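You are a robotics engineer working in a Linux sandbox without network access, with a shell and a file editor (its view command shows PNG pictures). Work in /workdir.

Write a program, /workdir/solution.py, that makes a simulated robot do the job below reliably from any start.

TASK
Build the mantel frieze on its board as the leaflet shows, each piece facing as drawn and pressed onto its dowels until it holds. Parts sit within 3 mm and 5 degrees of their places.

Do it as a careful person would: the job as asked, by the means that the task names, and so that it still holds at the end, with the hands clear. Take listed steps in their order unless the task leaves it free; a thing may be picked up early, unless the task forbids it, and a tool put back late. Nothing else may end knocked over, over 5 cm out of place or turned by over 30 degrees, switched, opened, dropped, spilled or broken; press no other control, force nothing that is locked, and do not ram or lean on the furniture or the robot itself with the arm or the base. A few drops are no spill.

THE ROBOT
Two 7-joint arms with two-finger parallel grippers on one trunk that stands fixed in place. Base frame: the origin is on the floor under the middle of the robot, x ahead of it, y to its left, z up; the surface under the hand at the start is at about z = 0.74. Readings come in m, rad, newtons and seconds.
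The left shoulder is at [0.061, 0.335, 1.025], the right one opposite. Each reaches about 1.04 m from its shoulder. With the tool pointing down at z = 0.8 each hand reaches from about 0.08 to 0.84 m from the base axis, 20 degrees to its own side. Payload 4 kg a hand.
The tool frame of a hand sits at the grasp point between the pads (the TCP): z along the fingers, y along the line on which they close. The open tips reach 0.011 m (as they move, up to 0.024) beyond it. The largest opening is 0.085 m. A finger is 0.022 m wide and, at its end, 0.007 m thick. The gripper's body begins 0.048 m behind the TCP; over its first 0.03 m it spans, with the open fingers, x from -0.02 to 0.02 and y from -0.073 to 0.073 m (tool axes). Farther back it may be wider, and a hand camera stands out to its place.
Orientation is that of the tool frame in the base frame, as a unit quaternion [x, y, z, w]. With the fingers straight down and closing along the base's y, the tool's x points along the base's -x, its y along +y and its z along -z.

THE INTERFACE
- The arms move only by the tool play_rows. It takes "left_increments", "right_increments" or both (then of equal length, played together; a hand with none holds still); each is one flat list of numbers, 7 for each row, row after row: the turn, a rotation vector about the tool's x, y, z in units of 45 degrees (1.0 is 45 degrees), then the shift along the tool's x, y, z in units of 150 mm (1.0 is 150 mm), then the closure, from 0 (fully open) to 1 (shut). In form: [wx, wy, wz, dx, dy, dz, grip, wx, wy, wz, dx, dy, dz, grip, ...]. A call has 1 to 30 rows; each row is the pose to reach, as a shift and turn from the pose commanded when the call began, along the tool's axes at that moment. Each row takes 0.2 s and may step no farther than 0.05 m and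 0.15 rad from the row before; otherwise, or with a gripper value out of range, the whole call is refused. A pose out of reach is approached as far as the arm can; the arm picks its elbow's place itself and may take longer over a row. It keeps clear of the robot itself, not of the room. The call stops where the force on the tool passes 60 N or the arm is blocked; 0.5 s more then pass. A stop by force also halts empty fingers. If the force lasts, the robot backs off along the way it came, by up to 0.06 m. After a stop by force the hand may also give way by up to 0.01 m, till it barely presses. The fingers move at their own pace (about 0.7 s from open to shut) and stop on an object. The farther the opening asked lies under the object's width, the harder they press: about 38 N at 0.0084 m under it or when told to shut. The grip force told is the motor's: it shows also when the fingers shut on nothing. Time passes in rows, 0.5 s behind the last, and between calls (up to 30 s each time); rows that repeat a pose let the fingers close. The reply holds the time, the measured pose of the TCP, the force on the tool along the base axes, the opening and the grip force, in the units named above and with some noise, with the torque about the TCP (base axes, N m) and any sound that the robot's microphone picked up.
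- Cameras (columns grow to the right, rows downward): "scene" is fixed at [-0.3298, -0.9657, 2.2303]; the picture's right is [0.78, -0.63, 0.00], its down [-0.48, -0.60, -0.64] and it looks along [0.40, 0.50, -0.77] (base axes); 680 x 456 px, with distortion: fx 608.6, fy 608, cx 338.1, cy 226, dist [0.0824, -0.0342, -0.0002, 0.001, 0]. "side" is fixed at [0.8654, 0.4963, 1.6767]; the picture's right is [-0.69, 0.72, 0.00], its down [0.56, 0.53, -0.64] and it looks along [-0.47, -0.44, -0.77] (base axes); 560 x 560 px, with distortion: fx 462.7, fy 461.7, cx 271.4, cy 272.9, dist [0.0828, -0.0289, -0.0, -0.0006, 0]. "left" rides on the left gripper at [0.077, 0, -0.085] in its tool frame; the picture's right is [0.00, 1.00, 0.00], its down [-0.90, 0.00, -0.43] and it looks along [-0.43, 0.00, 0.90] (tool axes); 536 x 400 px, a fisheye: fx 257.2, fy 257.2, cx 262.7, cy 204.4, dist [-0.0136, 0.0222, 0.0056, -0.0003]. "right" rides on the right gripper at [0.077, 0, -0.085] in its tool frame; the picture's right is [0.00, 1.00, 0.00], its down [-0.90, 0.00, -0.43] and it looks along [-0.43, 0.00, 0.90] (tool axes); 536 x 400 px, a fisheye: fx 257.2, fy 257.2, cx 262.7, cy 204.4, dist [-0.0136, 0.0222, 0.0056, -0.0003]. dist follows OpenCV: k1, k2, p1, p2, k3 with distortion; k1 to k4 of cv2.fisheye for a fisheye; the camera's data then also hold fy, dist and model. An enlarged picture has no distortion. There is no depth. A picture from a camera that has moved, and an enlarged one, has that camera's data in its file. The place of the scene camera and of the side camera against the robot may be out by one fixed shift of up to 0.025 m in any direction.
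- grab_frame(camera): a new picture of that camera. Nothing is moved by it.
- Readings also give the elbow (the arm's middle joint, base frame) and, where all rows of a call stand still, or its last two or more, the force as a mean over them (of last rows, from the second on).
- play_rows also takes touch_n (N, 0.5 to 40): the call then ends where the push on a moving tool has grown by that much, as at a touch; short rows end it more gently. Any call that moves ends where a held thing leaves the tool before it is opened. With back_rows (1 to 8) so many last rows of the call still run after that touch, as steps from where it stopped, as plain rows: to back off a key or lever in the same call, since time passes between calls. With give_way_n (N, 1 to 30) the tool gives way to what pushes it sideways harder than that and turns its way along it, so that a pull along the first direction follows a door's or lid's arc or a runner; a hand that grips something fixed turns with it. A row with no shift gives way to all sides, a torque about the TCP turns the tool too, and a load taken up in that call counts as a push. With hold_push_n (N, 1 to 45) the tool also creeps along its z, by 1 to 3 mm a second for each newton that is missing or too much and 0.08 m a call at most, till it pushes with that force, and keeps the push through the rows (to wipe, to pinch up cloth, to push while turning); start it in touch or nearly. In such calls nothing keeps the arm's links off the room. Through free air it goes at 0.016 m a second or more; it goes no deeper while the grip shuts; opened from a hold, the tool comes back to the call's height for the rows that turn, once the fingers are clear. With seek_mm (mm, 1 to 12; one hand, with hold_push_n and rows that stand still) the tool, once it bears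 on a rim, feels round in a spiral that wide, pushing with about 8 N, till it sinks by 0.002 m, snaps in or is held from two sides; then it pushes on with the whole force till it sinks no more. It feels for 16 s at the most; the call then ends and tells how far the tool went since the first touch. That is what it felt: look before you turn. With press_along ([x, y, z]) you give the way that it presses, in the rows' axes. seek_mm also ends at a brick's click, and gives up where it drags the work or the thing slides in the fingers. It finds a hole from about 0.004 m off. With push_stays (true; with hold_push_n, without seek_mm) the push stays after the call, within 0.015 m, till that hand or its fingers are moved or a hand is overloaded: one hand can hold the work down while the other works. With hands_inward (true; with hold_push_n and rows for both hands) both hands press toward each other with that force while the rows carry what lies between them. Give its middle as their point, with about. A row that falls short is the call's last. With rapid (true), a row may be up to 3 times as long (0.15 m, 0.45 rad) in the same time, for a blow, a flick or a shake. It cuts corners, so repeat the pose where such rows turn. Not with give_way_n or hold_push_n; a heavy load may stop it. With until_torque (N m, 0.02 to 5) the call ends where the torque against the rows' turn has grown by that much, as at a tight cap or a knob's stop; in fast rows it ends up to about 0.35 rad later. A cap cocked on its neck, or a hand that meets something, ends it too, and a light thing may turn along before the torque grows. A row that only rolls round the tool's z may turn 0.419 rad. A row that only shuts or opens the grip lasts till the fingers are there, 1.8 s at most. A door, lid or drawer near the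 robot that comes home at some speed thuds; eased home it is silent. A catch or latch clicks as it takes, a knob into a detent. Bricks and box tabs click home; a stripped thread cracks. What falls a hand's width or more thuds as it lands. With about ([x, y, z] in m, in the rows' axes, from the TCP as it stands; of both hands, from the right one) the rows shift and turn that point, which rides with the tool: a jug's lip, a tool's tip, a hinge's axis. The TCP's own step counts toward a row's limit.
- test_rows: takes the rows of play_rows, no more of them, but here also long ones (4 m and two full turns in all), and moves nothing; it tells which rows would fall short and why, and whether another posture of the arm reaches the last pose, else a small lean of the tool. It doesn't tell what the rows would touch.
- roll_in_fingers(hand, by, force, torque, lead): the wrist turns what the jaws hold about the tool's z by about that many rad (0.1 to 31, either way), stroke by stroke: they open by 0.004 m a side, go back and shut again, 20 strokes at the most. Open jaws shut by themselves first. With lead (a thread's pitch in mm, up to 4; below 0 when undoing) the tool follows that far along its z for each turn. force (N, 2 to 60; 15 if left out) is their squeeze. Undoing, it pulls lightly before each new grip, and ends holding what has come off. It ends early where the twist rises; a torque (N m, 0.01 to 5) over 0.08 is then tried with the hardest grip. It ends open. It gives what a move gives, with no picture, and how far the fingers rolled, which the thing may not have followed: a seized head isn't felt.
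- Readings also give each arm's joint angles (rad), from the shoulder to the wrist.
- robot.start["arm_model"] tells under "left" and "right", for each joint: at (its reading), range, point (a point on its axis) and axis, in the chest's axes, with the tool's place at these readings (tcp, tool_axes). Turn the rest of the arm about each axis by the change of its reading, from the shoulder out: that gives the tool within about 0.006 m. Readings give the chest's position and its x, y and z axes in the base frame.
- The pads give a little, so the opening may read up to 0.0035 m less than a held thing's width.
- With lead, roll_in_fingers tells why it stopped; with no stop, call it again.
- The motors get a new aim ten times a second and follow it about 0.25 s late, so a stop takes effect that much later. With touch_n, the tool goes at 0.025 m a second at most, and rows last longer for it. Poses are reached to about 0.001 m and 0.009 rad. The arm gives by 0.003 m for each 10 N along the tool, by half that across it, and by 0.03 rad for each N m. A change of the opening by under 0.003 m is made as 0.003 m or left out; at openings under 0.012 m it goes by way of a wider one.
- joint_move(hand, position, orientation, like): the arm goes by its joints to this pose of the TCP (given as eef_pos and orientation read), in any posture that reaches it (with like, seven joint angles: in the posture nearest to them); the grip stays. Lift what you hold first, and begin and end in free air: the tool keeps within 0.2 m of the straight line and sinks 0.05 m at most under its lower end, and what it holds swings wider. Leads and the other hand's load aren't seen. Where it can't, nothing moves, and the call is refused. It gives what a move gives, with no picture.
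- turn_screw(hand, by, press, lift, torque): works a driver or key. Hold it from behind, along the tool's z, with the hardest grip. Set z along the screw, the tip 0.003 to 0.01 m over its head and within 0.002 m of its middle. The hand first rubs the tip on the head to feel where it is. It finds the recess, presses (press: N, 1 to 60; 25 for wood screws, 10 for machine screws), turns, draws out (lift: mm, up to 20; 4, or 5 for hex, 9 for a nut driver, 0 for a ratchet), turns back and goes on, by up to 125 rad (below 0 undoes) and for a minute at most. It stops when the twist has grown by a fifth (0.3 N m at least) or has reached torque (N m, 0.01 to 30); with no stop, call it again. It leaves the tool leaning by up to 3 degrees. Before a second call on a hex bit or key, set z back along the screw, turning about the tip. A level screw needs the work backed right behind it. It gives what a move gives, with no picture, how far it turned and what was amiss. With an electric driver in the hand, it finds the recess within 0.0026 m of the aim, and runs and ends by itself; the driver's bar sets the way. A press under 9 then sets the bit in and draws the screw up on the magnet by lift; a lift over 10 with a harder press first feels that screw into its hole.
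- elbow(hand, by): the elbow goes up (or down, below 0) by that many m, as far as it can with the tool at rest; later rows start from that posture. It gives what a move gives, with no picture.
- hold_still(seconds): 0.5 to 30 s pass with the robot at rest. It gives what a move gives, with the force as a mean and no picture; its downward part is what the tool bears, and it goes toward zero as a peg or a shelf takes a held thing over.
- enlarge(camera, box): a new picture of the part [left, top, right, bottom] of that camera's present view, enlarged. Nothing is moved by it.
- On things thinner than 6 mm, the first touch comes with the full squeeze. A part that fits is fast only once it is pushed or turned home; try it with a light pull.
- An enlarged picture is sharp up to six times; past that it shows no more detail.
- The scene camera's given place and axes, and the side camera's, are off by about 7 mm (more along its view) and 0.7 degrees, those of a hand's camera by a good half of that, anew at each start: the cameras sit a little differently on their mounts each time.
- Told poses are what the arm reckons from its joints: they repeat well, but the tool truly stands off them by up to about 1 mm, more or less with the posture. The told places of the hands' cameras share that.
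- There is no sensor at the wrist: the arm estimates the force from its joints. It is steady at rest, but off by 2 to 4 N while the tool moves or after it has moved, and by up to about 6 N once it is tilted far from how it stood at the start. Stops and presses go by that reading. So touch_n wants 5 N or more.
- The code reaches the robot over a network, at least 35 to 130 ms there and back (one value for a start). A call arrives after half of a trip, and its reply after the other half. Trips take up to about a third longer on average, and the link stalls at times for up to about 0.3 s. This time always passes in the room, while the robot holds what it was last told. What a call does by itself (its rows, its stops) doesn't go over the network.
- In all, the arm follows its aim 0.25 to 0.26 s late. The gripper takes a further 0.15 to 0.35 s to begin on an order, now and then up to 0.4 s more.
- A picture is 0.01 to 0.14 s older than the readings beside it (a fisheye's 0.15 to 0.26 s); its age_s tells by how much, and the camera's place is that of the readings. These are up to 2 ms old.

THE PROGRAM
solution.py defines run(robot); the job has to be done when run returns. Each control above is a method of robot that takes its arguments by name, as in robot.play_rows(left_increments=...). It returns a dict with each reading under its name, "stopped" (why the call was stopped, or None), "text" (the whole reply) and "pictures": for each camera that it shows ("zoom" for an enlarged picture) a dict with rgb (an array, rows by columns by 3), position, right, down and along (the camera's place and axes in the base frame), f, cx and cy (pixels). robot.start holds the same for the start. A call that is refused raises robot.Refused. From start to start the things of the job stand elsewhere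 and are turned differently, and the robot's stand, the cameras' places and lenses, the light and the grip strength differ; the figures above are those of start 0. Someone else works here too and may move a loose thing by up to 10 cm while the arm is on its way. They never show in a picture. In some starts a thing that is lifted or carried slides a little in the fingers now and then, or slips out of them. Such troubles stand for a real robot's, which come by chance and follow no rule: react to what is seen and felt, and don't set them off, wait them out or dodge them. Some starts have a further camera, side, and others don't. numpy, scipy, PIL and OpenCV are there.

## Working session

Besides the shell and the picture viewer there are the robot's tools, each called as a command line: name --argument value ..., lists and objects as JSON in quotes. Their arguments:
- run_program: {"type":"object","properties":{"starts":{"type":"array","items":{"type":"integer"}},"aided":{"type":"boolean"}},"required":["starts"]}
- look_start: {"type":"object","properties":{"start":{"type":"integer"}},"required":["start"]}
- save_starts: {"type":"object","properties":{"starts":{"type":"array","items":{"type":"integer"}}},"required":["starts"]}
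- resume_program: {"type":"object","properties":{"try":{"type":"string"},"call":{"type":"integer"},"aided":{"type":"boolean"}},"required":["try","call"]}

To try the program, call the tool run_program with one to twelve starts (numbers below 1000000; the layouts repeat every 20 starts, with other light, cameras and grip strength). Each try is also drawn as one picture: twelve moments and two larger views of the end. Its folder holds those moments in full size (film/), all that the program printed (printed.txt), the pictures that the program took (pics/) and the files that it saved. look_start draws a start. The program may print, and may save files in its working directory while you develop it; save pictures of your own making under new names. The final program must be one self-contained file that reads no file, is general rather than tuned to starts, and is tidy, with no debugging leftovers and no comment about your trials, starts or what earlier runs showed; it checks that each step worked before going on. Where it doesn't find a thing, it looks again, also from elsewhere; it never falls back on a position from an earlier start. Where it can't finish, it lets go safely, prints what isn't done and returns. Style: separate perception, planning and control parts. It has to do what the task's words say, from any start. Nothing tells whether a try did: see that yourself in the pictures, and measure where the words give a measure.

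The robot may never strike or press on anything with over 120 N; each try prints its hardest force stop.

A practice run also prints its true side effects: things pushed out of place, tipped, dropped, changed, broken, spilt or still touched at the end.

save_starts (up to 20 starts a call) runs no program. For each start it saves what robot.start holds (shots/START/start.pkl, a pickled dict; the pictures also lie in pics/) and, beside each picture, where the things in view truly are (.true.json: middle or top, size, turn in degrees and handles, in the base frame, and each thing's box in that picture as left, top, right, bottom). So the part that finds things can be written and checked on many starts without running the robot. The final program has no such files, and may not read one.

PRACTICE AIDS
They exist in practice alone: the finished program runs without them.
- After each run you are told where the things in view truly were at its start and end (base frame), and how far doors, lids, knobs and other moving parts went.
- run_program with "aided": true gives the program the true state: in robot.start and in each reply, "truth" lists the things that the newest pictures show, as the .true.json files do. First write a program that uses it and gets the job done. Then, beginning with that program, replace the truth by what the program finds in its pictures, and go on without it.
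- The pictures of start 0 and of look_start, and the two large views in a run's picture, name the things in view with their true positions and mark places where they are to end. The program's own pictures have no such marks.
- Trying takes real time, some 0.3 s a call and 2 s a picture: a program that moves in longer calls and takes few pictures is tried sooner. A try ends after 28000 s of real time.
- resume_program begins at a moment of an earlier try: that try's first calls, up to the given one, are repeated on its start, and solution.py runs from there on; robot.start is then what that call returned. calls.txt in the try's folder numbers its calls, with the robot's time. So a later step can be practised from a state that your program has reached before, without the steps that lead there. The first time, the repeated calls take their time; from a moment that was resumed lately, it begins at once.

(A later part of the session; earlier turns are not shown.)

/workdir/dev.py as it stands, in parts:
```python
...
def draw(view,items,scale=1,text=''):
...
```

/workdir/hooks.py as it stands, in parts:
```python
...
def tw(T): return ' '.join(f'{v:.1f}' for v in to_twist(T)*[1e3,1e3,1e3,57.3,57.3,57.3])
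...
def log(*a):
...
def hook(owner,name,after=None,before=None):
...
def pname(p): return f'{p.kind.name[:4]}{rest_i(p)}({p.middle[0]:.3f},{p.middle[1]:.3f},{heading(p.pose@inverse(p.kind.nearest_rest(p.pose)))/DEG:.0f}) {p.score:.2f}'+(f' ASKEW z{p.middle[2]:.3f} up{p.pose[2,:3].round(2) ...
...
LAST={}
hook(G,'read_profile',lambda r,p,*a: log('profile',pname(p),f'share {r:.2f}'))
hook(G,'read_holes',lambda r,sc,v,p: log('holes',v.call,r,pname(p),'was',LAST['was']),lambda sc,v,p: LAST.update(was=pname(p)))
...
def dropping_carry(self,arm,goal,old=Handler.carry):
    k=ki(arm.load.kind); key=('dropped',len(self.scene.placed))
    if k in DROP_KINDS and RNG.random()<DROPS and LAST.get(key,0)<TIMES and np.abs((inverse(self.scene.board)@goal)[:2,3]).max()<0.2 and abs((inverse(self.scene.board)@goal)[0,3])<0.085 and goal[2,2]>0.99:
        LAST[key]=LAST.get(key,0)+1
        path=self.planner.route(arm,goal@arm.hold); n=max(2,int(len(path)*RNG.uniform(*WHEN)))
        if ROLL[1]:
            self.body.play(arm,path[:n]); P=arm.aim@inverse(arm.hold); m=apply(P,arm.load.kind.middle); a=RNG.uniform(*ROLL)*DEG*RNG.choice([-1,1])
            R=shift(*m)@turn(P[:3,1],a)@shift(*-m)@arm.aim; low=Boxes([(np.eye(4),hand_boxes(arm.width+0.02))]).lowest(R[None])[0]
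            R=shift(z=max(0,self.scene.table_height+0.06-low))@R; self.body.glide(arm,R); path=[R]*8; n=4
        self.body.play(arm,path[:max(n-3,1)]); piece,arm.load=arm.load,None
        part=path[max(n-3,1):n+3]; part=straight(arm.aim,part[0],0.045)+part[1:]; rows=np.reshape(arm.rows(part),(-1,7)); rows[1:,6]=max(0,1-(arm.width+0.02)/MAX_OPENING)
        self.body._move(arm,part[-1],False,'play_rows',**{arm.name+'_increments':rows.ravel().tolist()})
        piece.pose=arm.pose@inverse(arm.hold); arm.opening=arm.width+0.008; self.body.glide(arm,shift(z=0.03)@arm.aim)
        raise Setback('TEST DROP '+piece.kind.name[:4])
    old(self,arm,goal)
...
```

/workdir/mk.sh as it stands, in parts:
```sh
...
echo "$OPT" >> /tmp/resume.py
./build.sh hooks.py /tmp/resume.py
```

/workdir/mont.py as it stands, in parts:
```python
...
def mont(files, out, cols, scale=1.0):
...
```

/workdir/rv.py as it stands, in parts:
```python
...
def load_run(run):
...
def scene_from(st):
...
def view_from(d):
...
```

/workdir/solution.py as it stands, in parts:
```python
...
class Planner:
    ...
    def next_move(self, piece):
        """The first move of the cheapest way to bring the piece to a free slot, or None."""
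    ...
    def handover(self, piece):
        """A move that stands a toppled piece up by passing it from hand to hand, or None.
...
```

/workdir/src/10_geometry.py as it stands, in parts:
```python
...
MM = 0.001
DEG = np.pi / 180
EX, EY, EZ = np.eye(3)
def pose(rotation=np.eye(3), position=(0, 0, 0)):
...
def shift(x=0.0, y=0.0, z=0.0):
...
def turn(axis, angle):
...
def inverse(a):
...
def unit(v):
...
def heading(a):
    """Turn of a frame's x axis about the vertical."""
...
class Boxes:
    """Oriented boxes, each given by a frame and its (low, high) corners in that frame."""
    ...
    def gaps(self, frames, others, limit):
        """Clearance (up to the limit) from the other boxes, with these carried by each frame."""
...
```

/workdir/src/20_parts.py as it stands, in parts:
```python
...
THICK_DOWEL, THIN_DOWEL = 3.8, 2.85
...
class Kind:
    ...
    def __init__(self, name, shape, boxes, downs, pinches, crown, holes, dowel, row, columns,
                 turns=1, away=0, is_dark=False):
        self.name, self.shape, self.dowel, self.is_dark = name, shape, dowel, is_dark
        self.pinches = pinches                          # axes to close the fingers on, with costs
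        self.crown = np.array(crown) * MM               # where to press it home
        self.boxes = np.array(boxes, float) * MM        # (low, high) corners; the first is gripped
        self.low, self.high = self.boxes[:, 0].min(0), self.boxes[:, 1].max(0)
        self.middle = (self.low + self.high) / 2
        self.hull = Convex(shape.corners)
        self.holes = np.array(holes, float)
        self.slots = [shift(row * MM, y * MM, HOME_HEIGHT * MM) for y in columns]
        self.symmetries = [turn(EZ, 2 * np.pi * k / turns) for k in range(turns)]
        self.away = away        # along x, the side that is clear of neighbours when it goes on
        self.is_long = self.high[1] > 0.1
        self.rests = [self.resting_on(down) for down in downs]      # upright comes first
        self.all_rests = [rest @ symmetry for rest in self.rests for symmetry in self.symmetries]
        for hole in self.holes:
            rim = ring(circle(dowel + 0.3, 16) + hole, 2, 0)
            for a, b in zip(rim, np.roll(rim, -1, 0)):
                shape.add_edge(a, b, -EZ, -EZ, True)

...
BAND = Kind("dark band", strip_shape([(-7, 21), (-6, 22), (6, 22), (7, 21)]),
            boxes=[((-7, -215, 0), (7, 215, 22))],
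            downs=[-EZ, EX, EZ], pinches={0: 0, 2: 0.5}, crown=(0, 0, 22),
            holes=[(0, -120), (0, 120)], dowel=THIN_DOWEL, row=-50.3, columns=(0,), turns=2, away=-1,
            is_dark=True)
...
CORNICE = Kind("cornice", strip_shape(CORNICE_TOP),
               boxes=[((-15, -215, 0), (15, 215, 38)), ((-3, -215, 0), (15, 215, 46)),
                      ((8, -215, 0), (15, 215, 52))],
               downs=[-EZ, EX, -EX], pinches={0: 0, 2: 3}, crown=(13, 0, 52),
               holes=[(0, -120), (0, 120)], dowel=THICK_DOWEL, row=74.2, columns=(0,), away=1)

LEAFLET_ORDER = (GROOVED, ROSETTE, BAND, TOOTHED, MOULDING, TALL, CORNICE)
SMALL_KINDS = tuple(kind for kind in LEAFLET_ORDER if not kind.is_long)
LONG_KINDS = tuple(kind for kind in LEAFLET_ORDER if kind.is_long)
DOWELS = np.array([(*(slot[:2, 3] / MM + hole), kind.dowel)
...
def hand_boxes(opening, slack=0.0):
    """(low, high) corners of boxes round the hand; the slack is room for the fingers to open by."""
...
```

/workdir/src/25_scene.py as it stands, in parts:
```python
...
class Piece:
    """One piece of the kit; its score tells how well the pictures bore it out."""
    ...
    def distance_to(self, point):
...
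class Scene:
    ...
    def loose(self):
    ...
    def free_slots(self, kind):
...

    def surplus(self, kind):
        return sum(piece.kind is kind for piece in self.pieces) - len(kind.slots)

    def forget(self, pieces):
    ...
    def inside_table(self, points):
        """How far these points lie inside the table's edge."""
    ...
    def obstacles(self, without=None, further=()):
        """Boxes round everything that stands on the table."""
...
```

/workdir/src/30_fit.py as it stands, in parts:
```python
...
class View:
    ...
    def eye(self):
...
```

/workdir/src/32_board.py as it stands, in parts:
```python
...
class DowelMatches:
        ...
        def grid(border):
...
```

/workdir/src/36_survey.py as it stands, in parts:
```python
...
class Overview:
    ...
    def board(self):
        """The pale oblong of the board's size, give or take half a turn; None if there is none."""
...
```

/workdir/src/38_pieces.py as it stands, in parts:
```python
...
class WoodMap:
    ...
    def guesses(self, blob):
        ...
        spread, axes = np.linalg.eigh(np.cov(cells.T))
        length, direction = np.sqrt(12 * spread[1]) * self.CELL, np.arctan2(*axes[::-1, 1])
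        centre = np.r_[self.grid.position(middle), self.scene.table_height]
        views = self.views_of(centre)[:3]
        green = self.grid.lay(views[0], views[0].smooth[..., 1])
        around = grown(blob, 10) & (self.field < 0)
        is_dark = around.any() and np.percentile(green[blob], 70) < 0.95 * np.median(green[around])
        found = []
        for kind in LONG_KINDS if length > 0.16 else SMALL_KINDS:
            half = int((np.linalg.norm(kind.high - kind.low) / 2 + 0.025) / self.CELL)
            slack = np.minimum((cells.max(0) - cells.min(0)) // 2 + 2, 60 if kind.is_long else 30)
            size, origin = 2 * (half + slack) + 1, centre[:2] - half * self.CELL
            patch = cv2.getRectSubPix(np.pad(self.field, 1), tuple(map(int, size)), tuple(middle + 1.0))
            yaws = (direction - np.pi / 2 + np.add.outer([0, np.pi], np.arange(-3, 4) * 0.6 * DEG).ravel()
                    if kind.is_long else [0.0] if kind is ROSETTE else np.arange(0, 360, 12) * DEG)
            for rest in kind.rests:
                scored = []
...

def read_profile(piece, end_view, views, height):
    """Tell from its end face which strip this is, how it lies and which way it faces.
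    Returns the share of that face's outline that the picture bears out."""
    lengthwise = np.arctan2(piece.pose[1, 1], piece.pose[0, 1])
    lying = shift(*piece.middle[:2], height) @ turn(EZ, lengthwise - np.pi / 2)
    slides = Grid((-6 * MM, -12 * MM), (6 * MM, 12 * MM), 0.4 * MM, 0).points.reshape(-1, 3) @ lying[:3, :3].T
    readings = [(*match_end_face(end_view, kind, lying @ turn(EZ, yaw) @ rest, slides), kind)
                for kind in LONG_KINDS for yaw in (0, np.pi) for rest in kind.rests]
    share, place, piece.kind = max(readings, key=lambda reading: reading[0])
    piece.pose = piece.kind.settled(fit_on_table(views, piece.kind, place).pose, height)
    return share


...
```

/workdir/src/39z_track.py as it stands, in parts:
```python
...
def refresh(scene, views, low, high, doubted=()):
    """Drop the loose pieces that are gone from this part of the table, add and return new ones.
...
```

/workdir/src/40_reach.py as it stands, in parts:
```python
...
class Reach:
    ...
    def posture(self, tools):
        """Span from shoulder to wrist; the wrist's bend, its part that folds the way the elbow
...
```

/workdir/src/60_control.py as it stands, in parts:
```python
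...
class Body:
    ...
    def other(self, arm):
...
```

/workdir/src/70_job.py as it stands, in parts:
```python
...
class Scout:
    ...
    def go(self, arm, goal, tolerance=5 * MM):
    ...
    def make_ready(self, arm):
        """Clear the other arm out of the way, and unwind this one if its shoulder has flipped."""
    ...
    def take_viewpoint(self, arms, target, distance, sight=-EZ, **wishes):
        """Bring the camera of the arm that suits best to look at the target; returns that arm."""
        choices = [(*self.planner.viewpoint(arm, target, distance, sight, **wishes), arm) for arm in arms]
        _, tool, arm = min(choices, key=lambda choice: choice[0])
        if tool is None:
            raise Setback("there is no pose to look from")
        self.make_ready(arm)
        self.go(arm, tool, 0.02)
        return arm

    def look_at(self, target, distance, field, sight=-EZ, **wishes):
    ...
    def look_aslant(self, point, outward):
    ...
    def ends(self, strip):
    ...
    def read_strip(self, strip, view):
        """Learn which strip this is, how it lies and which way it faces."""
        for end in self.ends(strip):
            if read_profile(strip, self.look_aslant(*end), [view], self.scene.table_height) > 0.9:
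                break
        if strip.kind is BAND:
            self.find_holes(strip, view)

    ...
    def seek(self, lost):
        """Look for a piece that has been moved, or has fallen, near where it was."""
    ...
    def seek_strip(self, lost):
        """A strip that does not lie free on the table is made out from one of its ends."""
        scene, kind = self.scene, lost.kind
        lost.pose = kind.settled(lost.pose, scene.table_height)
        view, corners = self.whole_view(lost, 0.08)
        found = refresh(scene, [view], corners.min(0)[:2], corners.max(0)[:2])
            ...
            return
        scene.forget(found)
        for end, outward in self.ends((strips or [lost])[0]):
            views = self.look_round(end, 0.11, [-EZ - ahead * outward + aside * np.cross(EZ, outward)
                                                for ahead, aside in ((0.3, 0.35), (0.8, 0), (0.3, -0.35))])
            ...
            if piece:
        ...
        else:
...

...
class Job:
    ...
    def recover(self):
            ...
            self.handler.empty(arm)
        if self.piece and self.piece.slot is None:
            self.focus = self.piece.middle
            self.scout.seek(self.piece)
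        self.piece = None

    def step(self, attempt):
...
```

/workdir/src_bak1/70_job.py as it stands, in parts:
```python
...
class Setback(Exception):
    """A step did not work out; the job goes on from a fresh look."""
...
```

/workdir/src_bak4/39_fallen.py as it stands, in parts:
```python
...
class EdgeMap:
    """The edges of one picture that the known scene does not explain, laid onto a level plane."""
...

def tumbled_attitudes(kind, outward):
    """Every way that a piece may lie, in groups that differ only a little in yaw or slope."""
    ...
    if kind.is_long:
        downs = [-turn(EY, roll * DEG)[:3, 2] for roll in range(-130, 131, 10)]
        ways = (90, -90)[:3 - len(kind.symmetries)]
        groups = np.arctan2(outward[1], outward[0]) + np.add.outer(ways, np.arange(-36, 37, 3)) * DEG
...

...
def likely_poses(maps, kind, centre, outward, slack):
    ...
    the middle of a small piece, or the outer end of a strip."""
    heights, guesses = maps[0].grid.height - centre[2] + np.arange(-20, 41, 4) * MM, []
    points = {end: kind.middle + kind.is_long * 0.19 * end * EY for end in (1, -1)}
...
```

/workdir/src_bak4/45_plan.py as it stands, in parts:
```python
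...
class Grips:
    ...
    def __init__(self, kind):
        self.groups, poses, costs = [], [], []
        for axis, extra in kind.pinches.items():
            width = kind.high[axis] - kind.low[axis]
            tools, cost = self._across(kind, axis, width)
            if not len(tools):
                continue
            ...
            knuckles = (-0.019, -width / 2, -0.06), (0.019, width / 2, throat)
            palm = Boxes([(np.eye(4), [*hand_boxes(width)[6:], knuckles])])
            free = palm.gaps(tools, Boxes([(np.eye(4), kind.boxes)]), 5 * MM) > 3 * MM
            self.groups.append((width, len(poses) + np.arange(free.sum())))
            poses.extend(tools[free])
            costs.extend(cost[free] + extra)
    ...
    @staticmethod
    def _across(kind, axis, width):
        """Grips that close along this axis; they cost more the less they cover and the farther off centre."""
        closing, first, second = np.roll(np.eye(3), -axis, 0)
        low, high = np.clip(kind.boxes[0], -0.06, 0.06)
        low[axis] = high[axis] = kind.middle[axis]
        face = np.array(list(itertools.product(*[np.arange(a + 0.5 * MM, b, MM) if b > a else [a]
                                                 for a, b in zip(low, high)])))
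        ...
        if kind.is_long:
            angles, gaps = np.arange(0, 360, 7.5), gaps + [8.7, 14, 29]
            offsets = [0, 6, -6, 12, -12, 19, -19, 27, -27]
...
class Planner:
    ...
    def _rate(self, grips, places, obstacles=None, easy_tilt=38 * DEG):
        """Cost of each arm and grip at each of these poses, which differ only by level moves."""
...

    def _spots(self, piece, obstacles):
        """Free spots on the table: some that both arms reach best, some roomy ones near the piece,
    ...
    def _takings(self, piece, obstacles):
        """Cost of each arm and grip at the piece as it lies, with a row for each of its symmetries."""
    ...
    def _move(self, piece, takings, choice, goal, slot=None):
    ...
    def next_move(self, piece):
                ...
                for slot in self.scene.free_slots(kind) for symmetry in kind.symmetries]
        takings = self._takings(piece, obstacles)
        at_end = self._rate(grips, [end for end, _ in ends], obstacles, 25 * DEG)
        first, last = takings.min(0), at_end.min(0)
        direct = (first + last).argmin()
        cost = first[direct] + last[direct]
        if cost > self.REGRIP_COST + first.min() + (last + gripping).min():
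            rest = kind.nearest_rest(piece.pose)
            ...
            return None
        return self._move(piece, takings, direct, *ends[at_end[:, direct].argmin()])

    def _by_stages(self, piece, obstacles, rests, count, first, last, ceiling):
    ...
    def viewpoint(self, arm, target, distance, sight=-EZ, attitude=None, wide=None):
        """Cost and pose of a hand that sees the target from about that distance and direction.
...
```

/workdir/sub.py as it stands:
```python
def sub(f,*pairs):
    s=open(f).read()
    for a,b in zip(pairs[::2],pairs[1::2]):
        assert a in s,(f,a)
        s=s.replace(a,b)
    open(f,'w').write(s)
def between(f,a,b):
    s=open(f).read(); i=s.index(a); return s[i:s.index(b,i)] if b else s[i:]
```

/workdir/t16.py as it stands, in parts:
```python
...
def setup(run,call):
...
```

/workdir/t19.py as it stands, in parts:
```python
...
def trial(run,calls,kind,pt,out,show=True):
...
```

```bash
cd /workdir; cat > ed1.py <<'E'
from sub import *
sub('src/20_parts.py',
'''                 turns=1, away=0, is_dark=False):
        self.name, self.shape, self.dowel, self.is_dark = name, shape, dowel, is_dark
        self.pinches = pinches                          # axes to close the fingers on, with costs
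''','''                 turns=1, away=0, is_dark=False, ledge=None):
        self.name, self.shape, self.dowel, self.is_dark = name, shape, dowel, is_dark
''',
'''        self.middle = (self.low + self.high) / 2
        self.hull =''','''        self.middle = (self.low + self.high) / 2
        self.pinches = [(axis, np.where(np.eye(3)[axis], (self.low, self.high), self.boxes[0]), cost)
                        for axis, cost in pinches.items()]      # the fingers close along an axis, on a box
        if ledge:
            self.pinches.append((2, np.array(ledge) * MM, 1.0))
        self.hull =''',
'''               downs=[-EZ, EX, -EX], pinches={0: 0, 2: 3}, crown=(13, 0, 52),
               holes=[(0, -120), (0, 120)], dowel=THICK_DOWEL, row=74.2, columns=(0,), away=1)''',
'''               downs=[-EZ, EX, -EX, (-14, 0, 26)], pinches={0: 0, 2: 3}, crown=(13, 0, 52),
               holes=[(0, -120), (0, 120)], dowel=THICK_DOWEL, row=74.2, columns=(0,), away=1,
               ledge=((-15, -215, 0), (-3, 215, 38)))''',
'''SMALL_KINDS = tuple(kind for kind in LEAFLET_ORDER if not kind.is_long)
''','')
sub('src/25_scene.py',
'''    def surplus(self, kind):''','''    def wanted(self, is_long):
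        """The kinds of strip, or of small piece, that are not yet all on the board."""
        return [kind for kind in LEAFLET_ORDER if kind.is_long == is_long and self.free_slots(kind)]

    def surplus(self, kind):''')
sub('src/38_pieces.py',
'for kind in LONG_KINDS if length > 0.16 else SMALL_KINDS:','for kind in self.scene.wanted(length > 0.16):',
'def read_profile(piece, end_view, views, height):','def read_profile(scene, piece, end_view, views):',
'''    lengthwise = np.arctan2(piece.pose[1, 1], piece.pose[0, 1])
''','''    lengthwise, height = np.arctan2(piece.pose[1, 1], piece.pose[0, 1]), scene.table_height
''',
'for kind in LONG_KINDS for yaw in (0, np.pi)','for kind in scene.wanted(True) for yaw in (0, np.pi)')
sub('src/45_plan.py',
'''        for axis, extra in kind.pinches.items():
            width = kind.high[axis] - kind.low[axis]
            tools, cost = self._across(kind, axis, width)
''','''        for axis, box, extra in kind.pinches:
            width = box[1, axis] - box[0, axis]
            tools, cost = self._across(kind, axis, box, width)
''',
'''            palm = Boxes([(np.eye(4), [*hand_boxes(width)[6:], knuckles])])
            free = palm.gaps(tools, Boxes([(np.eye(4), kind.boxes)]), 5 * MM) > 3 * MM
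''','''            palm = Boxes([(np.eye(4), [*hand_boxes(width)[6:], knuckles])])
            tips, body = Boxes([(np.eye(4), hand_boxes(width)[:2])]), Boxes([(np.eye(4), kind.boxes)])
            free = (palm.gaps(tools, body, 5 * MM) > 3 * MM) & (tips.gaps(tools, body, MM) > -0.1 * MM)
''',
'def _across(kind, axis, width):','def _across(kind, axis, box, width):',
'''        low, high = np.clip(kind.boxes[0], -0.06, 0.06)
        low[axis] = high[axis] = kind.middle[axis]
''','''        low, high = np.clip(box, -0.06, 0.06)
        low[axis] = high[axis] = box[:, axis].mean()
''',
'gaps + [8.7, 14, 29]','gaps + [8.7, 14, 19.5, 29]',
'''        takings = self._takings(piece, obstacles)
        at_end = self._rate(grips, [end for end, _ in ends], obstacles, 25 * DEG)
        first, last = takings.min(0), at_end.min(0)
        direct = (first + last).argmin()
        cost = first[direct] + last[direct]
''','''        takings = self._takings(piece, obstacles)
        at_end = self._rate(grips, [end for end, _ in ends], obstacles, 25 * DEG)
        first, last = takings.min(0), at_end.min(0)
        cost = (first + last).min()
''',
'''        return self._move(piece, takings, direct, *ends[at_end[:, direct].argmin()])
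''','''        spins = (self._rolls(grips, piece.pose @ kind.symmetries)[:, None]
                 - self._rolls(grips, [end for end, _ in ends]))
        costs = takings[:, None] + at_end + (0.3 if kind.is_long else 0.1) * np.abs(spins)
        _, end, choice = np.unravel_index(costs.argmin(), costs.shape)
        return self._move(piece, costs[:, end], choice, *ends[end])
''',
'''    def _spots(self, piece, obstacles):''','''    def _rolls(self, grips, places):
        """The wrist's roll for each arm and grip at each of these poses."""
        tools = np.array(places)[:, None] @ grips.poses
        return np.concatenate([arm.reach.posture(tools)[3] for arm in self.arms], 1)

    def _spots(self, piece, obstacles):''')
sub('src/39_fallen.py',
'''        downs = [-turn(EY, roll * DEG)[:3, 2] for roll in range(-130, 131, 10)]
''','''        rolls = range(-170, 181, 10) if kind is not BAND else range(-80, 91, 10)
        downs = [-turn(EY, roll * DEG)[:3, 2] for roll in rolls]
''',
'np.arange(-20, 41, 4) * MM, []','np.arange(-20, 57 if kind is CORNICE else 41, 4) * MM, []',
'''def tumbled_attitudes(kind, outward):''','''def along_fresh_edge(scene, view, strip):
    """The strip, laid along the longest straight edge that the scene does not explain; or None."""
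    seen = EdgeMap(view, scene, np.r_[strip.middle[:2], scene.table_height + 0.025], 0.36)
    strong = (seen.edges > 0.4) & (scene.inside_table(seen.grid.points) > 0.012)
    lines = cv2.HoughLinesP(strong.astype(np.uint8), 1, 0.3 * DEG, 70, None, 0.2 / seen.CELL, 0.05 / seen.CELL)
    edges = [] if lines is None else [seen.grid.points[ends[:, 1], ends[:, 0]] for ends in lines.reshape(-1, 2, 2)]
    edges = [ends for ends in edges if all(other.distance_to(ends).max() > 0.02 for other in scene.pieces)]
    if not edges:
        return None
    start, end = max(edges, key=lambda ends: np.linalg.norm(ends[1] - ends[0]))
    along, half = unit(end - start), strip.kind.high[1]
    middle = start + along * np.clip((strip.middle - start) @ along, (end - start) @ along - half, half)
    return Piece(strip.kind, shift(*middle) @ turn(EZ, np.arctan2(-along[0], along[1])) @ shift(*-strip.kind.middle))


def tumbled_attitudes(kind, outward):''')
sub('src/70_job.py',
'''        choices = [(*self.planner.viewpoint(arm, target, distance, sight, **wishes), arm) for arm in arms]
        _, tool, arm = min(choices, key=lambda choice: choice[0])
        if tool is None:
            raise Setback("there is no pose to look from")
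        self.make_ready(arm)
        self.go(arm, tool, 0.02)
        return arm
''','''        for reach in distance * np.array([1, 1.4, 2]):
            choices = [(*self.planner.viewpoint(arm, target, reach, sight, **wishes), arm) for arm in arms]
            _, tool, arm = min(choices, key=lambda choice: choice[0])
            if tool is not None:
                self.make_ready(arm)
                self.go(arm, tool, 0.02)
                return arm
        raise Setback("there is no pose to look from")
''',
'read_profile(strip, self.look_aslant(*end), [view], self.scene.table_height)','read_profile(self.scene, strip, self.look_aslant(*end), [view])',
'''        for end, outward in self.ends((strips or [lost])[0]):
''','''        guesses = filter(None, [*strips[:1], along_fresh_edge(scene, view, lost), lost])
        for end, outward in (end for guess in list(guesses)[:2] for end in self.ends(guess)):
''',
'''        if self.piece and self.piece.slot is None:
            self.focus = self.piece.middle
            self.scout.seek(self.piece)
        self.piece = None
''','''        piece, self.piece = self.piece, None
        if piece and piece.slot is None:
            self.focus = piece.middle
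            self.scout.seek(piece)
''')
sub('hooks.py',"hook(G,'read_profile',lambda r,p,*a:","hook(G,'along_fresh_edge',lambda r,*a: log('fresh edge',r and pname(r)))\nhook(G,'read_profile',lambda r,sc,p,*a:",
"piece.pose=arm.pose@inverse(arm.hold); arm.opening","piece.pose=part[-2 if len(part)>1 else -1]@inverse(arm.hold); arm.opening")
E
python3 ed1.py; grep -n "SMALL_KINDS\|LONG_KINDS" src/*.py; grep -n "class Grid" -A32 src/30_fit.py; awk 'length>110{print FILENAME": "FNR}' src/*.py
```

```text
src/20_parts.py:167:LONG_KINDS = tuple(kind for kind in LEAFLET_ORDER if kind.is_long)
src/70_job.py:173:        if any(scene.surplus(kind) < 0 for kind in LONG_KINDS):
src/39_fallen.py: 85
src/39_fallen.py: 86
src/39_fallen.py: 93
src/39_fallen.py: 149
```

```bash
cd /workdir; cat src/30_fit.py
```

```text
# ======================================================================================
# Perception, part 1: pictures, and fitting a shape's edges to them
# ======================================================================================

def told_camera_pose(picture):
    axes = np.column_stack([picture["right"], picture["down"], picture["along"]])
    return pose(Rotation.from_matrix(axes).as_matrix(), picture["position"])


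class View:
    """An enlarged (pinhole) picture, with the camera's pose and the solids that may block it."""

    def __init__(self, picture, camera=None, blockers=()):
        self.rgb = picture["rgb"]
        self.f = float(picture["f"])
        self.centre = np.array([picture["cx"], picture["cy"]], float)
        self.size = np.array(self.rgb.shape[1::-1])
        self.camera = told_camera_pose(picture) if camera is None else camera
        self.blockers = list(blockers)      # (pose, Convex, margin)
        self.smooth = cv2.GaussianBlur(self.rgb.astype(np.float32), (0, 0), 0.8)
        self.warmth = np.log((self.smooth[..., 0] + 8) / (self.smooth[..., 2] + 8))

    @property
    def eye(self):
        return self.camera[:3, 3]

    def project(self, points):
        local = apply(inverse(self.camera), points)
        return self.f * local[..., :2] / np.maximum(local[..., 2:], 1e-4) + self.centre

    def shows(self, points, border=3, blockers=()):
        pixels = self.project(points)
        seen = ((pixels > border) & (pixels < self.size - 1 - border)).all(1)
        for place, solid, margin in itertools.chain(self.blockers, blockers):
            back = inverse(place)
            seen[seen] = ~solid.hides(apply(back, self.eye), apply(back, points[seen]), margin)
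        return seen

    def sample(self, pixels, image=None):
        pixels = pixels.astype(np.float32)
        return cv2.remap(self.smooth if image is None else image, pixels[..., 0], pixels[..., 1],
                         cv2.INTER_LINEAR, borderMode=cv2.BORDER_REPLICATE)


class EdgeMatches:
    """For each visible edge point of a shape, the nearest clear edge in one picture."""

    def __init__(self, view, shape, place, reach, blockers=(), limit=700):
        self.view = view
        points, directions = shape.visible_edges(apply(inverse(place), view.eye))
        seen = np.flatnonzero(view.shows(apply(place, points), reach + 3, blockers))
        self.length = len(seen) * Shape.SPACING
        if len(seen) > limit:
            seen = seen[np.linspace(0, len(seen) - 1, limit).astype(int)]
        self.points = points[seen]
        pixels = view.project(apply(place, self.points))
        along = view.project(apply(place, self.points + directions[seen] * 0.1 * MM)) - pixels
        along = unit(along)
        self.normals = np.c_[-along[:, 1], along[:, 0]]
        self.offsets, self.weights = np.zeros((2, len(seen)))
        if len(seen):
            self._search(pixels, along, reach)
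        self.targets = (pixels * self.normals).sum(1) + self.offsets

    def _search(self, pixels, along, reach):
        steps = np.arange(-reach - 2, reach + 3.0)
        lines = pixels[:, None] + steps[:, None] * self.normals[:, None]
        profile = sum(self.view.sample(lines + k * along[:, None]) for k in (-2, 0, 2)) / 3
        slope = np.linalg.norm(profile[:, 2:] - profile[:, :-2], axis=2)
        contrast = slope / (np.linalg.norm(profile[:, 1:-1], axis=2) + 60)
        before, here, after = slope[:, :-2], slope[:, 1:-1], slope[:, 2:]
        strength = np.minimum(contrast[:, 1:-1], 0.2) * ((here >= before) & (here > after))
        nearness = np.exp(-0.5 * (steps[2:-2] / (0.6 * reach)) ** 2)
        best = (np.sqrt(strength) * nearness * (strength > 0.02)).argmax(1)
        at = np.arange(len(best)), best
        bend = np.minimum(before[at] - 2 * here[at] + after[at], -1e-6)
        self.offsets = steps[2:-2][best] + np.clip(0.5 * (before[at] - after[at]) / bend, -0.5, 0.5)
        self.weights = np.clip((strength[at] - 0.02) / 0.06, 0, 1)

    def linearise(self, place):
        """Pixel errors, and their derivatives by a twist in the shape's own frame."""
        relative = inverse(self.view.camera) @ place
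        local = apply(relative, self.points)
        flat = local[:, :2] / local[:, 2:]
        errors = ((self.view.f * flat + self.view.centre) * self.normals).sum(1) - self.targets
        slope = np.c_[self.normals, -(self.normals * flat).sum(1)] * self.view.f / local[:, 2:]
        slope = slope @ relative[:3, :3]
        return errors, np.c_[slope, np.cross(self.points, slope)]


class Fit:
    """Pose fitted to pictures from a first guess.

    match(pose, reach) gives the matches for one round. The spread holds the standard
    deviations of the guess, as a twist in the frame 'about' (its own frame by default)."""

    PIXEL_NOISE = 1.5

    def __init__(self, match, guess, spread, reaches, about=None):
        self.pose = guess.copy()
        frame = np.eye(4) if about is None else inverse(about) @ guess
        lever = np.cross(frame[:3, 3], frame[:3, :3].T).T
        adjoint = np.block([[frame[:3, :3], lever], [np.zeros((3, 3)), frame[:3, :3]]])
        scaled = adjoint / np.asarray(spread, float)[:, None]
        prior = scaled.T @ scaled
        for reach in reaches:
            self.matches = match(self.pose, reach)
            weights = np.concatenate([m.weights for m in self.matches])
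            for scale in (0.6 * reach, 0.35 * reach, 0.25 * reach):
                errors, slopes = map(np.concatenate,
                                     zip(*[m.linearise(self.pose) for m in self.matches]))
                trust = weights / (1 + (errors / scale) ** 2) ** 2 / self.PIXEL_NOISE ** 2
                self.information = slopes.T @ (slopes * trust[:, None])
                pull = slopes.T @ (trust * errors) + prior @ to_twist(inverse(guess) @ self.pose)
                self.pose = self.pose @ from_twist(-np.linalg.solve(self.information + prior, pull))
        self.covariance = np.linalg.inv(self.information + prior)
        self.agreement = np.minimum(weights, 1) * np.exp(-0.5 * errors ** 2)
        self.support = self.agreement.sum() / max(len(errors), 1)

    @property
    def evidence(self):
        """Length of the edges that were found, less a share of all that should have shown."""
        return (self.support - 0.18) * np.mean([m.length for m in self.matches])


def fit_shape(views, shape, guess, spread, reaches=(14, 8, 5, 3, 3), about=None, blockers=(), limit=700):
    def match(place, reach):
        return [EdgeMatches(view, shape, place, reach, blockers, limit) for view in views]
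    return Fit(match, guess, spread, reaches, about)
```

```bash
cd /workdir; cat > ed1.py <<'E'
from sub import *
f='src/39_fallen.py'
sub(f,between(f,'def along_fresh_edge','def tumbled_attitudes'),'''def along_fresh_edge(scene, view, strip):
    """The strip, laid along the longest straight edge that the scene does not explain; or None."""
    seen = EdgeMap(view, scene, np.r_[strip.middle[:2], scene.table_height + 0.025], 0.36)
    strong = np.uint8((seen.edges > 0.4) & (scene.inside_table(seen.grid.points) > 0.012))
    lines = cv2.HoughLinesP(strong, 1, 0.3 * DEG, 70, None, 0.2 / seen.CELL, 0.05 / seen.CELL)
    columns, rows = np.reshape([] if lines is None else lines, (-1, 2, 2)).astype(int).transpose(2, 0, 1)
    edges = [ends for ends in seen.grid.points[rows, columns]
             if all(other.distance_to(ends).max() > 0.02 for other in scene.pieces)]
    if not edges:
        return None
    start, end = max(edges, key=lambda ends: np.linalg.norm(ends[1] - ends[0]))
    along, half = unit(end - start), strip.kind.high[1]
    middle = start + along * np.clip((strip.middle - start) @ along, (end - start) @ along - half, half)
    lying = shift(*middle) @ turn(EZ, np.arctan2(-along[0], along[1]))
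    return Piece(strip.kind, lying @ shift(*-strip.kind.middle))


''',
'''    heights, guesses = maps[0].grid.height - centre[2] + np.arange(-20, 57 if kind is CORNICE else 41, 4) * MM, []
''','''    highest, guesses = 57 if kind is CORNICE else 41, []
    heights = maps[0].grid.height - centre[2] + np.arange(-20, highest, 4) * MM
''')
sub('src/20_parts.py','LONG_KINDS = tuple(kind for kind in LEAFLET_ORDER if kind.is_long)\n','')
sub('src/70_job.py','for kind in LONG_KINDS):','for kind in scene.wanted(True)):')
E
python3 ed1.py; cat > t46.py <<'E'
from rv import *
ims=[]
for run,c,k,g in [('038_start72',309,2,(0.413,0.01,-88)),('038_start76',311,2,(0.52,0.1,-33)),('038_start74',913,6,(0.685,0,0)),('038_start78',845,6,(0.685,-0.05,0)),('038_start73',950,6,(0.685,-0.05,0)),('038_start75',863,6,(0.685,-0.05,0)),('038_start79',923,6,(0.635,0.1,0)),
  ('036_start65',460,2,(0.5,0,0)),('032_start65',287,2,(0.44,0,0)),('035_start65',401,2,(0.5,0,0)),('025_start15',358,2,(0.55,-0.05,0)),('023_start9',504,4,(0.38,0.07,0))]:
    R=load_run(run); c=max(q for q in R if q<=c); v=view_from(R[c]); sc=scene_from(R[c]['state']); kind=LEAFLET_ORDER[k]
    sc.forget([p for p in sc.loose if p.kind is kind])
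    t=time.time(); p=along_fresh_edge(sc,v,Piece(kind,shift(*g[:2],0.74)@turn(EZ,g[2]*DEG))); print(run,c,p and (p.middle,heading(p.pose)/DEG),time.time()-t)
    ims.append(draw(v,[(p.kind.shape,p.pose)] if p else [],text=run[-2:]))
mont(ims,'v/a.png',4,0.75)
E
python3 t46.py
```

```text
038_start72 309 (array([ 0.407 , -0.0033,  0.7653]), np.float64(-114.42192641567604)) 5.997130870819092
038_start76 311 (array([0.5076, 0.1223, 0.7643]), np.float64(-60.90470288254266)) 5.719338655471802
038_start74 913 (array([ 0.5827, -0.0251,  0.7647]), np.float64(-177.90984084628934)) 6.0095155239105225
038_start78 845 (array([0.6354, 0.1125, 0.7641]), np.float64(-155.7120790917796)) 5.824091196060181
038_start73 950 (array([ 0.7217, -0.0045,  0.7646]), np.float64(-0.5767836649302038)) 6.079922914505005
038_start75 863 None 6.188953399658203
038_start79 923 None 5.977849721908569
036_start65 460 (array([0.4843, 0.1351, 0.7647]), np.float64(-46.839140823408385)) 5.3869287967681885
032_start65 287 (array([ 0.3708, -0.005 ,  0.7647]), np.float64(-179.6474150383435)) 5.686537027359009
035_start65 401 (array([0.4715, 0.    , 0.7647]), np.float64(-180.0)) 6.18013334274292
025_start15 357 (array([ 0.526 , -0.0505,  0.7654]), np.float64(-180.0)) 6.40107536315918
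023_start9 499 (array([0.3724, 0.0699, 0.7648]), np.float64(-179.169684513742)) 1.674504280090332
```

View /workdir/v/a.png

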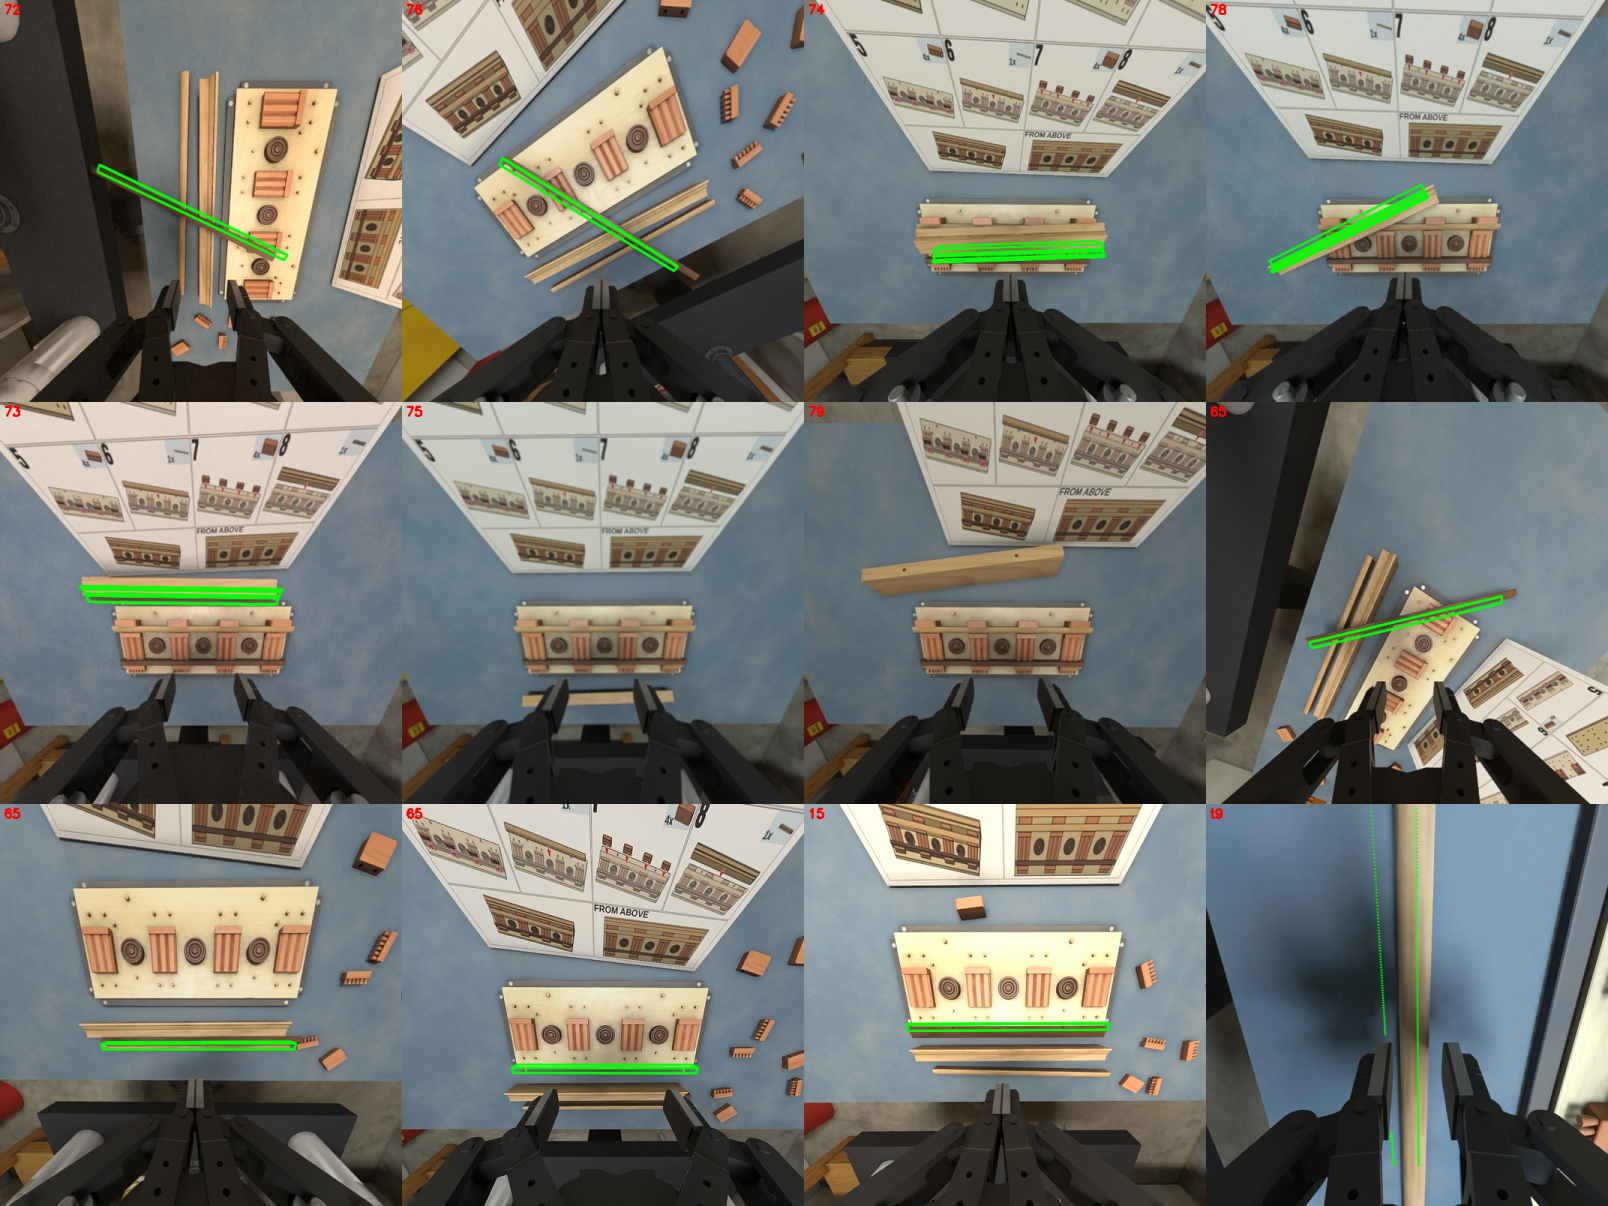

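```bash
cd /workdir; cat > t47.py <<'E'
from t19 import *
def pn(p): return f'{p.kind.name} {tw(p.pose)} up {p.pose[2,:3].round(2)} {p.score:.2f}'
for run,c in (('038_start79',923),('038_start75',905),('038_start75',916)):
    R=load_run(run); v=view_from(R[c]); sc=scene_from(R[c]['state']); sc.forget(sc.loose)
    print(run,c,[pn(p) for p in refresh(sc,[v],np.array([0.3,-0.35]),np.array([0.8,0.45]))])
    if c==905:
        for e in (907,911): p=sc.loose[0]; print(read_profile(sc,p,view_from(R[e]),[v]),pn(p))
for run,c in (('038_start79',931),('038_start73',960),('038_start74',936),('038_start74',962)):
    sc,arms,pl=setup(run,c) if c!=962 else (None,)*3
    if sc is None: continue
    p=sc.loose[0]; t=time.time(); print(run,pn(p),[(w,len(m)) for w,m in pl.grips[CORNICE].groups])
    tk=pl._takings(p,sc.obstacles(p)).min(0).reshape(2,-1); print(' takings',[(w,np.isfinite(tk[:,m]).sum(1)) for w,m in pl.grips[CORNICE].groups])
    m=pl.next_move(p) or pl.handover(p); print(' ',m and (m.arm.name,m.width,tw(m.goal),m.onward and (m.onward.width,tw(m.onward.goal))),time.time()-t)
trial('038_start74',[918,920,922],CORNICE,(0.60,-0.214,0.766),(0,-1,0))
trial('038_start74',[927,929,931],CORNICE,(0.60,0.216,0.766),(0,1,0))
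trial('038_start74',[952,954,957],CORNICE,(0.584,0.27,0.766),(0,1,0))
E
python3 t47.py
```

```text
038_start79 923 ['cornice 716.5 365.1 780.4 8.1 -151.5 2.1 up [ 0.47  0.   -0.88] 0.39']
038_start75 905 ['cornice 450.6 -29.6 780.3 2.7 -151.7 0.7 up [ 0.47  0.   -0.88] 1.10']
1.0 cornice 450.6 -29.6 780.3 2.7 -151.7 0.7 up [ 0.47  0.   -0.88] 1.10
1.0 cornice 450.6 -29.7 780.3 2.7 -151.7 0.7 up [ 0.47  0.   -0.88] 1.10
038_start75 916 []
038_start79 cornice 735.5 191.0 780.1 8.2 -151.5 2.1 up [ 0.47  0.   -0.88] 0.58 [(np.float64(0.03), 2146), (np.float64(0.052000000000000005), 2528), (np.float64(0.038), 456)]
 takings [(np.float64(0.03), array([0, 0])), (np.float64(0.052000000000000005), array([0, 0])), (np.float64(0.038), array([0, 0]))]
  None 0.12336349487304688
038_start73 cornice 716.1 1.9 766.8 0.3 102.9 -0.4 up [-0.97 -0.   -0.22] 0.69 [(np.float64(0.03), 2146), (np.float64(0.052000000000000005), 2528), (np.float64(0.038), 456)]
 takings [(np.float64(0.03), array([0, 0])), (np.float64(0.052000000000000005), array([0, 0])), (np.float64(0.038), array([0, 0]))]
  None 0.13501572608947754
038_start74 cornice 646.4 3.6 778.5 1.0 -72.7 2.2 up [ 0.95 -0.01  0.3 ] 0.26 [(np.float64(0.03), 2146), (np.float64(0.052000000000000005), 2528), (np.float64(0.038), 456)]
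 takings [(np.float64(0.03), array([0, 0])), (np.float64(0.052000000000000005), array([0, 0])), (np.float64(0.038), array([0, 0]))]
  None 0.28020262718200684
      [918, 920, 922] None 70s
    0.62 636.6 -3.3 766.7 1.3 -68.8 1.6 from 627.5 -2.1 759.7 1.6 -60.0 2.7 False
    0.60 608.4 -4.5 804.6 -177.2 -2.4 -27.4 from 605.2 -6.7 805.2 -176.7 -4.6 -31.2 False
    0.59 608.4 -4.5 804.6 -177.2 -2.4 -27.3 from 605.0 -5.0 802.3 -179.0 -4.7 -15.7 False
    0.56 639.3 -0.8 788.2 1.8 -103.6 1.7 from 631.2 -5.2 770.1 0.1 -100.1 10.5 False
    0.52 635.7 -2.6 786.7 1.5 -91.5 1.8 from 635.5 -4.9 788.7 2.4 -90.0 2.4 False
    0.50 647.9 -10.8 817.5 1.6 -122.7 -1.7 from 648.0 -10.5 809.7 -0.0 -120.0 -0.0 True
      [927, 929, 931] None 61s
    0.54 609.5 -3.6 786.8 -1.5 106.0 1.6 from 605.9 -1.0 785.2 0.0 100.0 0.0 False
    0.51 609.7 1.7 786.8 -1.8 104.8 1.4 from 607.0 0.5 780.7 0.0 90.0 0.0 False
    0.50 649.5 -1.4 787.6 -1.0 -72.9 4.7 from 642.1 -1.0 780.2 0.0 -80.0 0.0 True
    0.49 606.9 -7.0 763.6 -105.3 -4.2 -144.6 from 619.5 -6.7 783.1 -101.9 -14.3 -146.6 False
    0.43 636.7 -6.0 797.3 2.7 -157.2 0.5 from 638.3 -6.3 797.2 4.2 -160.0 0.7 False
    0.43 620.1 -8.7 770.0 -82.5 -9.8 -158.9 from 623.1 -8.4 775.3 75.5 11.9 162.7 False
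      [952, 954, 957] ('597.5 -4.7 786.0 -1.1 65.4 1.6', 0.314) 59s
    0.71 644.6 -3.2 808.0 1.8 -115.2 1.3 from 631.5 -7.7 778.4 1.8 -110.0 -8.7 True
    0.71 597.5 -4.7 786.0 -1.1 65.4 1.6 from 592.6 -4.5 760.7 6.1 69.9 4.3 True
    0.70 597.3 -4.7 785.7 -1.0 65.5 1.6 from 591.4 -3.5 765.1 5.8 79.9 4.9 True
    0.69 645.1 -2.7 811.6 1.7 -117.1 2.2 from 649.4 0.3 786.5 7.4 -119.6 -5.5 False
    0.62 599.3 -4.8 788.9 -92.7 -3.2 -152.7 from 581.3 -3.0 760.7 -101.9 11.6 -146.0 True
    0.61 632.5 -3.5 803.3 150.7 2.2 -96.0 from 626.0 -4.0 805.7 -155.9 0.0 90.0 False
```

```bash
cd /workdir; python3 rv.py 038_start74 "[918,920,922,927,929,931]"; grep -n "def stand" -A28 src/36_survey.py; cat > t48.py <<'E'
from t16 import *
for run,c in (('038_start79',931),('038_start73',960),('038_start74',936)):
    sc,arms,pl=setup(run,c); p=sc.loose[0]; g=pl.grips[CORNICE]
    print(run,[(tw(f),np.array(b).round(3).tolist()) for f,b in sc.stand],tw(sc.board))
    for name,ob in (('none',None),('all',sc.obstacles(p))):
        tk=pl._rate(g,[p.pose],ob).reshape(2,-1); print(' ',name,[(round(w,3),np.isfinite(tk[:,m]).sum(1)) for w,m in g.groups])
    st=sc.stand; sc.stand=[]; tk=pl._rate(g,[p.pose],sc.obstacles(p)).reshape(2,-1); print('  no stand',[(round(w,3),np.isfinite(tk[:,m]).sum(1)) for w,m in g.groups])
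E
python3 t48.py
```

```text
98:    def stand(self, board):
99-        """A box that leans back from the leaflet's bottom edge, as [(frame, [box])], or []."""
100-        table = fill(np.zeros(self.grid.shape, np.uint8), (self.table_outline() - self.grid.low) / self.CELL)
101-        behind = self.grid.points[..., 0] > board[0, 3] + BOARD_HALF[0] * MM
102-        half, rim = LEAFLET_WIDTH * MM / 2, 0.012
103-        edge = self._oblong(np.where(self.bare | ~behind, -1, 1) * table, ((0, -half, 0), (0.06, half, 0)),
104-                            ((-rim, -half - rim, 0), (0.06, half + rim, 0)), np.arange(-30, 31))
105-        box = np.array([(-0.008, -half - 0.005, 0), (0.30, half + 0.005, 0.33)])
106-        return [] if edge is None else [(edge @ turn(EY, 28 * DEG), [box])]
107-
108-
038_start79 [('736.0 4.0 739.9 -1.7 28.0 6.9', [[[-0.008, -0.218, 0.0], [0.3, 0.218, 0.33]]])] 559.6 100.1 757.7 -0.1 0.0 -0.0
  none [(np.float64(0.03), array([0, 0])), (np.float64(0.052), array([0, 0])), (np.float64(0.038), array([0, 0]))]
  all [(np.float64(0.03), array([0, 0])), (np.float64(0.052), array([0, 0])), (np.float64(0.038), array([0, 0]))]
  no stand [(np.float64(0.03), array([0, 0])), (np.float64(0.052), array([0, 0])), (np.float64(0.038), array([0, 0]))]
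038_start73 [('756.0 -40.0 739.6 -1.2 28.0 4.9', [[[-0.008, -0.218, 0.0], [0.3, 0.218, 0.33]]])] 610.3 -49.6 757.8 -0.1 -0.1 0.0
  none [(np.float64(0.03), array([0, 0])), (np.float64(0.052), array([3, 2])), (np.float64(0.038), array([17, 15]))]
  all [(np.float64(0.03), array([0, 0])), (np.float64(0.052), array([0, 0])), (np.float64(0.038), array([0, 0]))]
  no stand [(np.float64(0.03), array([0, 0])), (np.float64(0.052), array([3, 2])), (np.float64(0.038), array([17, 15]))]
038_start74 [('772.0 -20.0 739.7 0.2 28.0 -1.0', [[[-0.008, -0.218, 0.0], [0.3, 0.218, 0.33]]])] 609.0 0.1 757.9 -0.0 0.1 -0.1
  none [(np.float64(0.03), array([0, 0])), (np.float64(0.052), array([582, 494])), (np.float64(0.038), array([22,  6]))]
  all [(np.float64(0.03), array([0, 0])), (np.float64(0.052), array([0, 0])), (np.float64(0.038), array([0, 0]))]
  no stand [(np.float64(0.03), array([0, 0])), (np.float64(0.052), array([0, 0])), (np.float64(0.038), array([0, 0]))]
```

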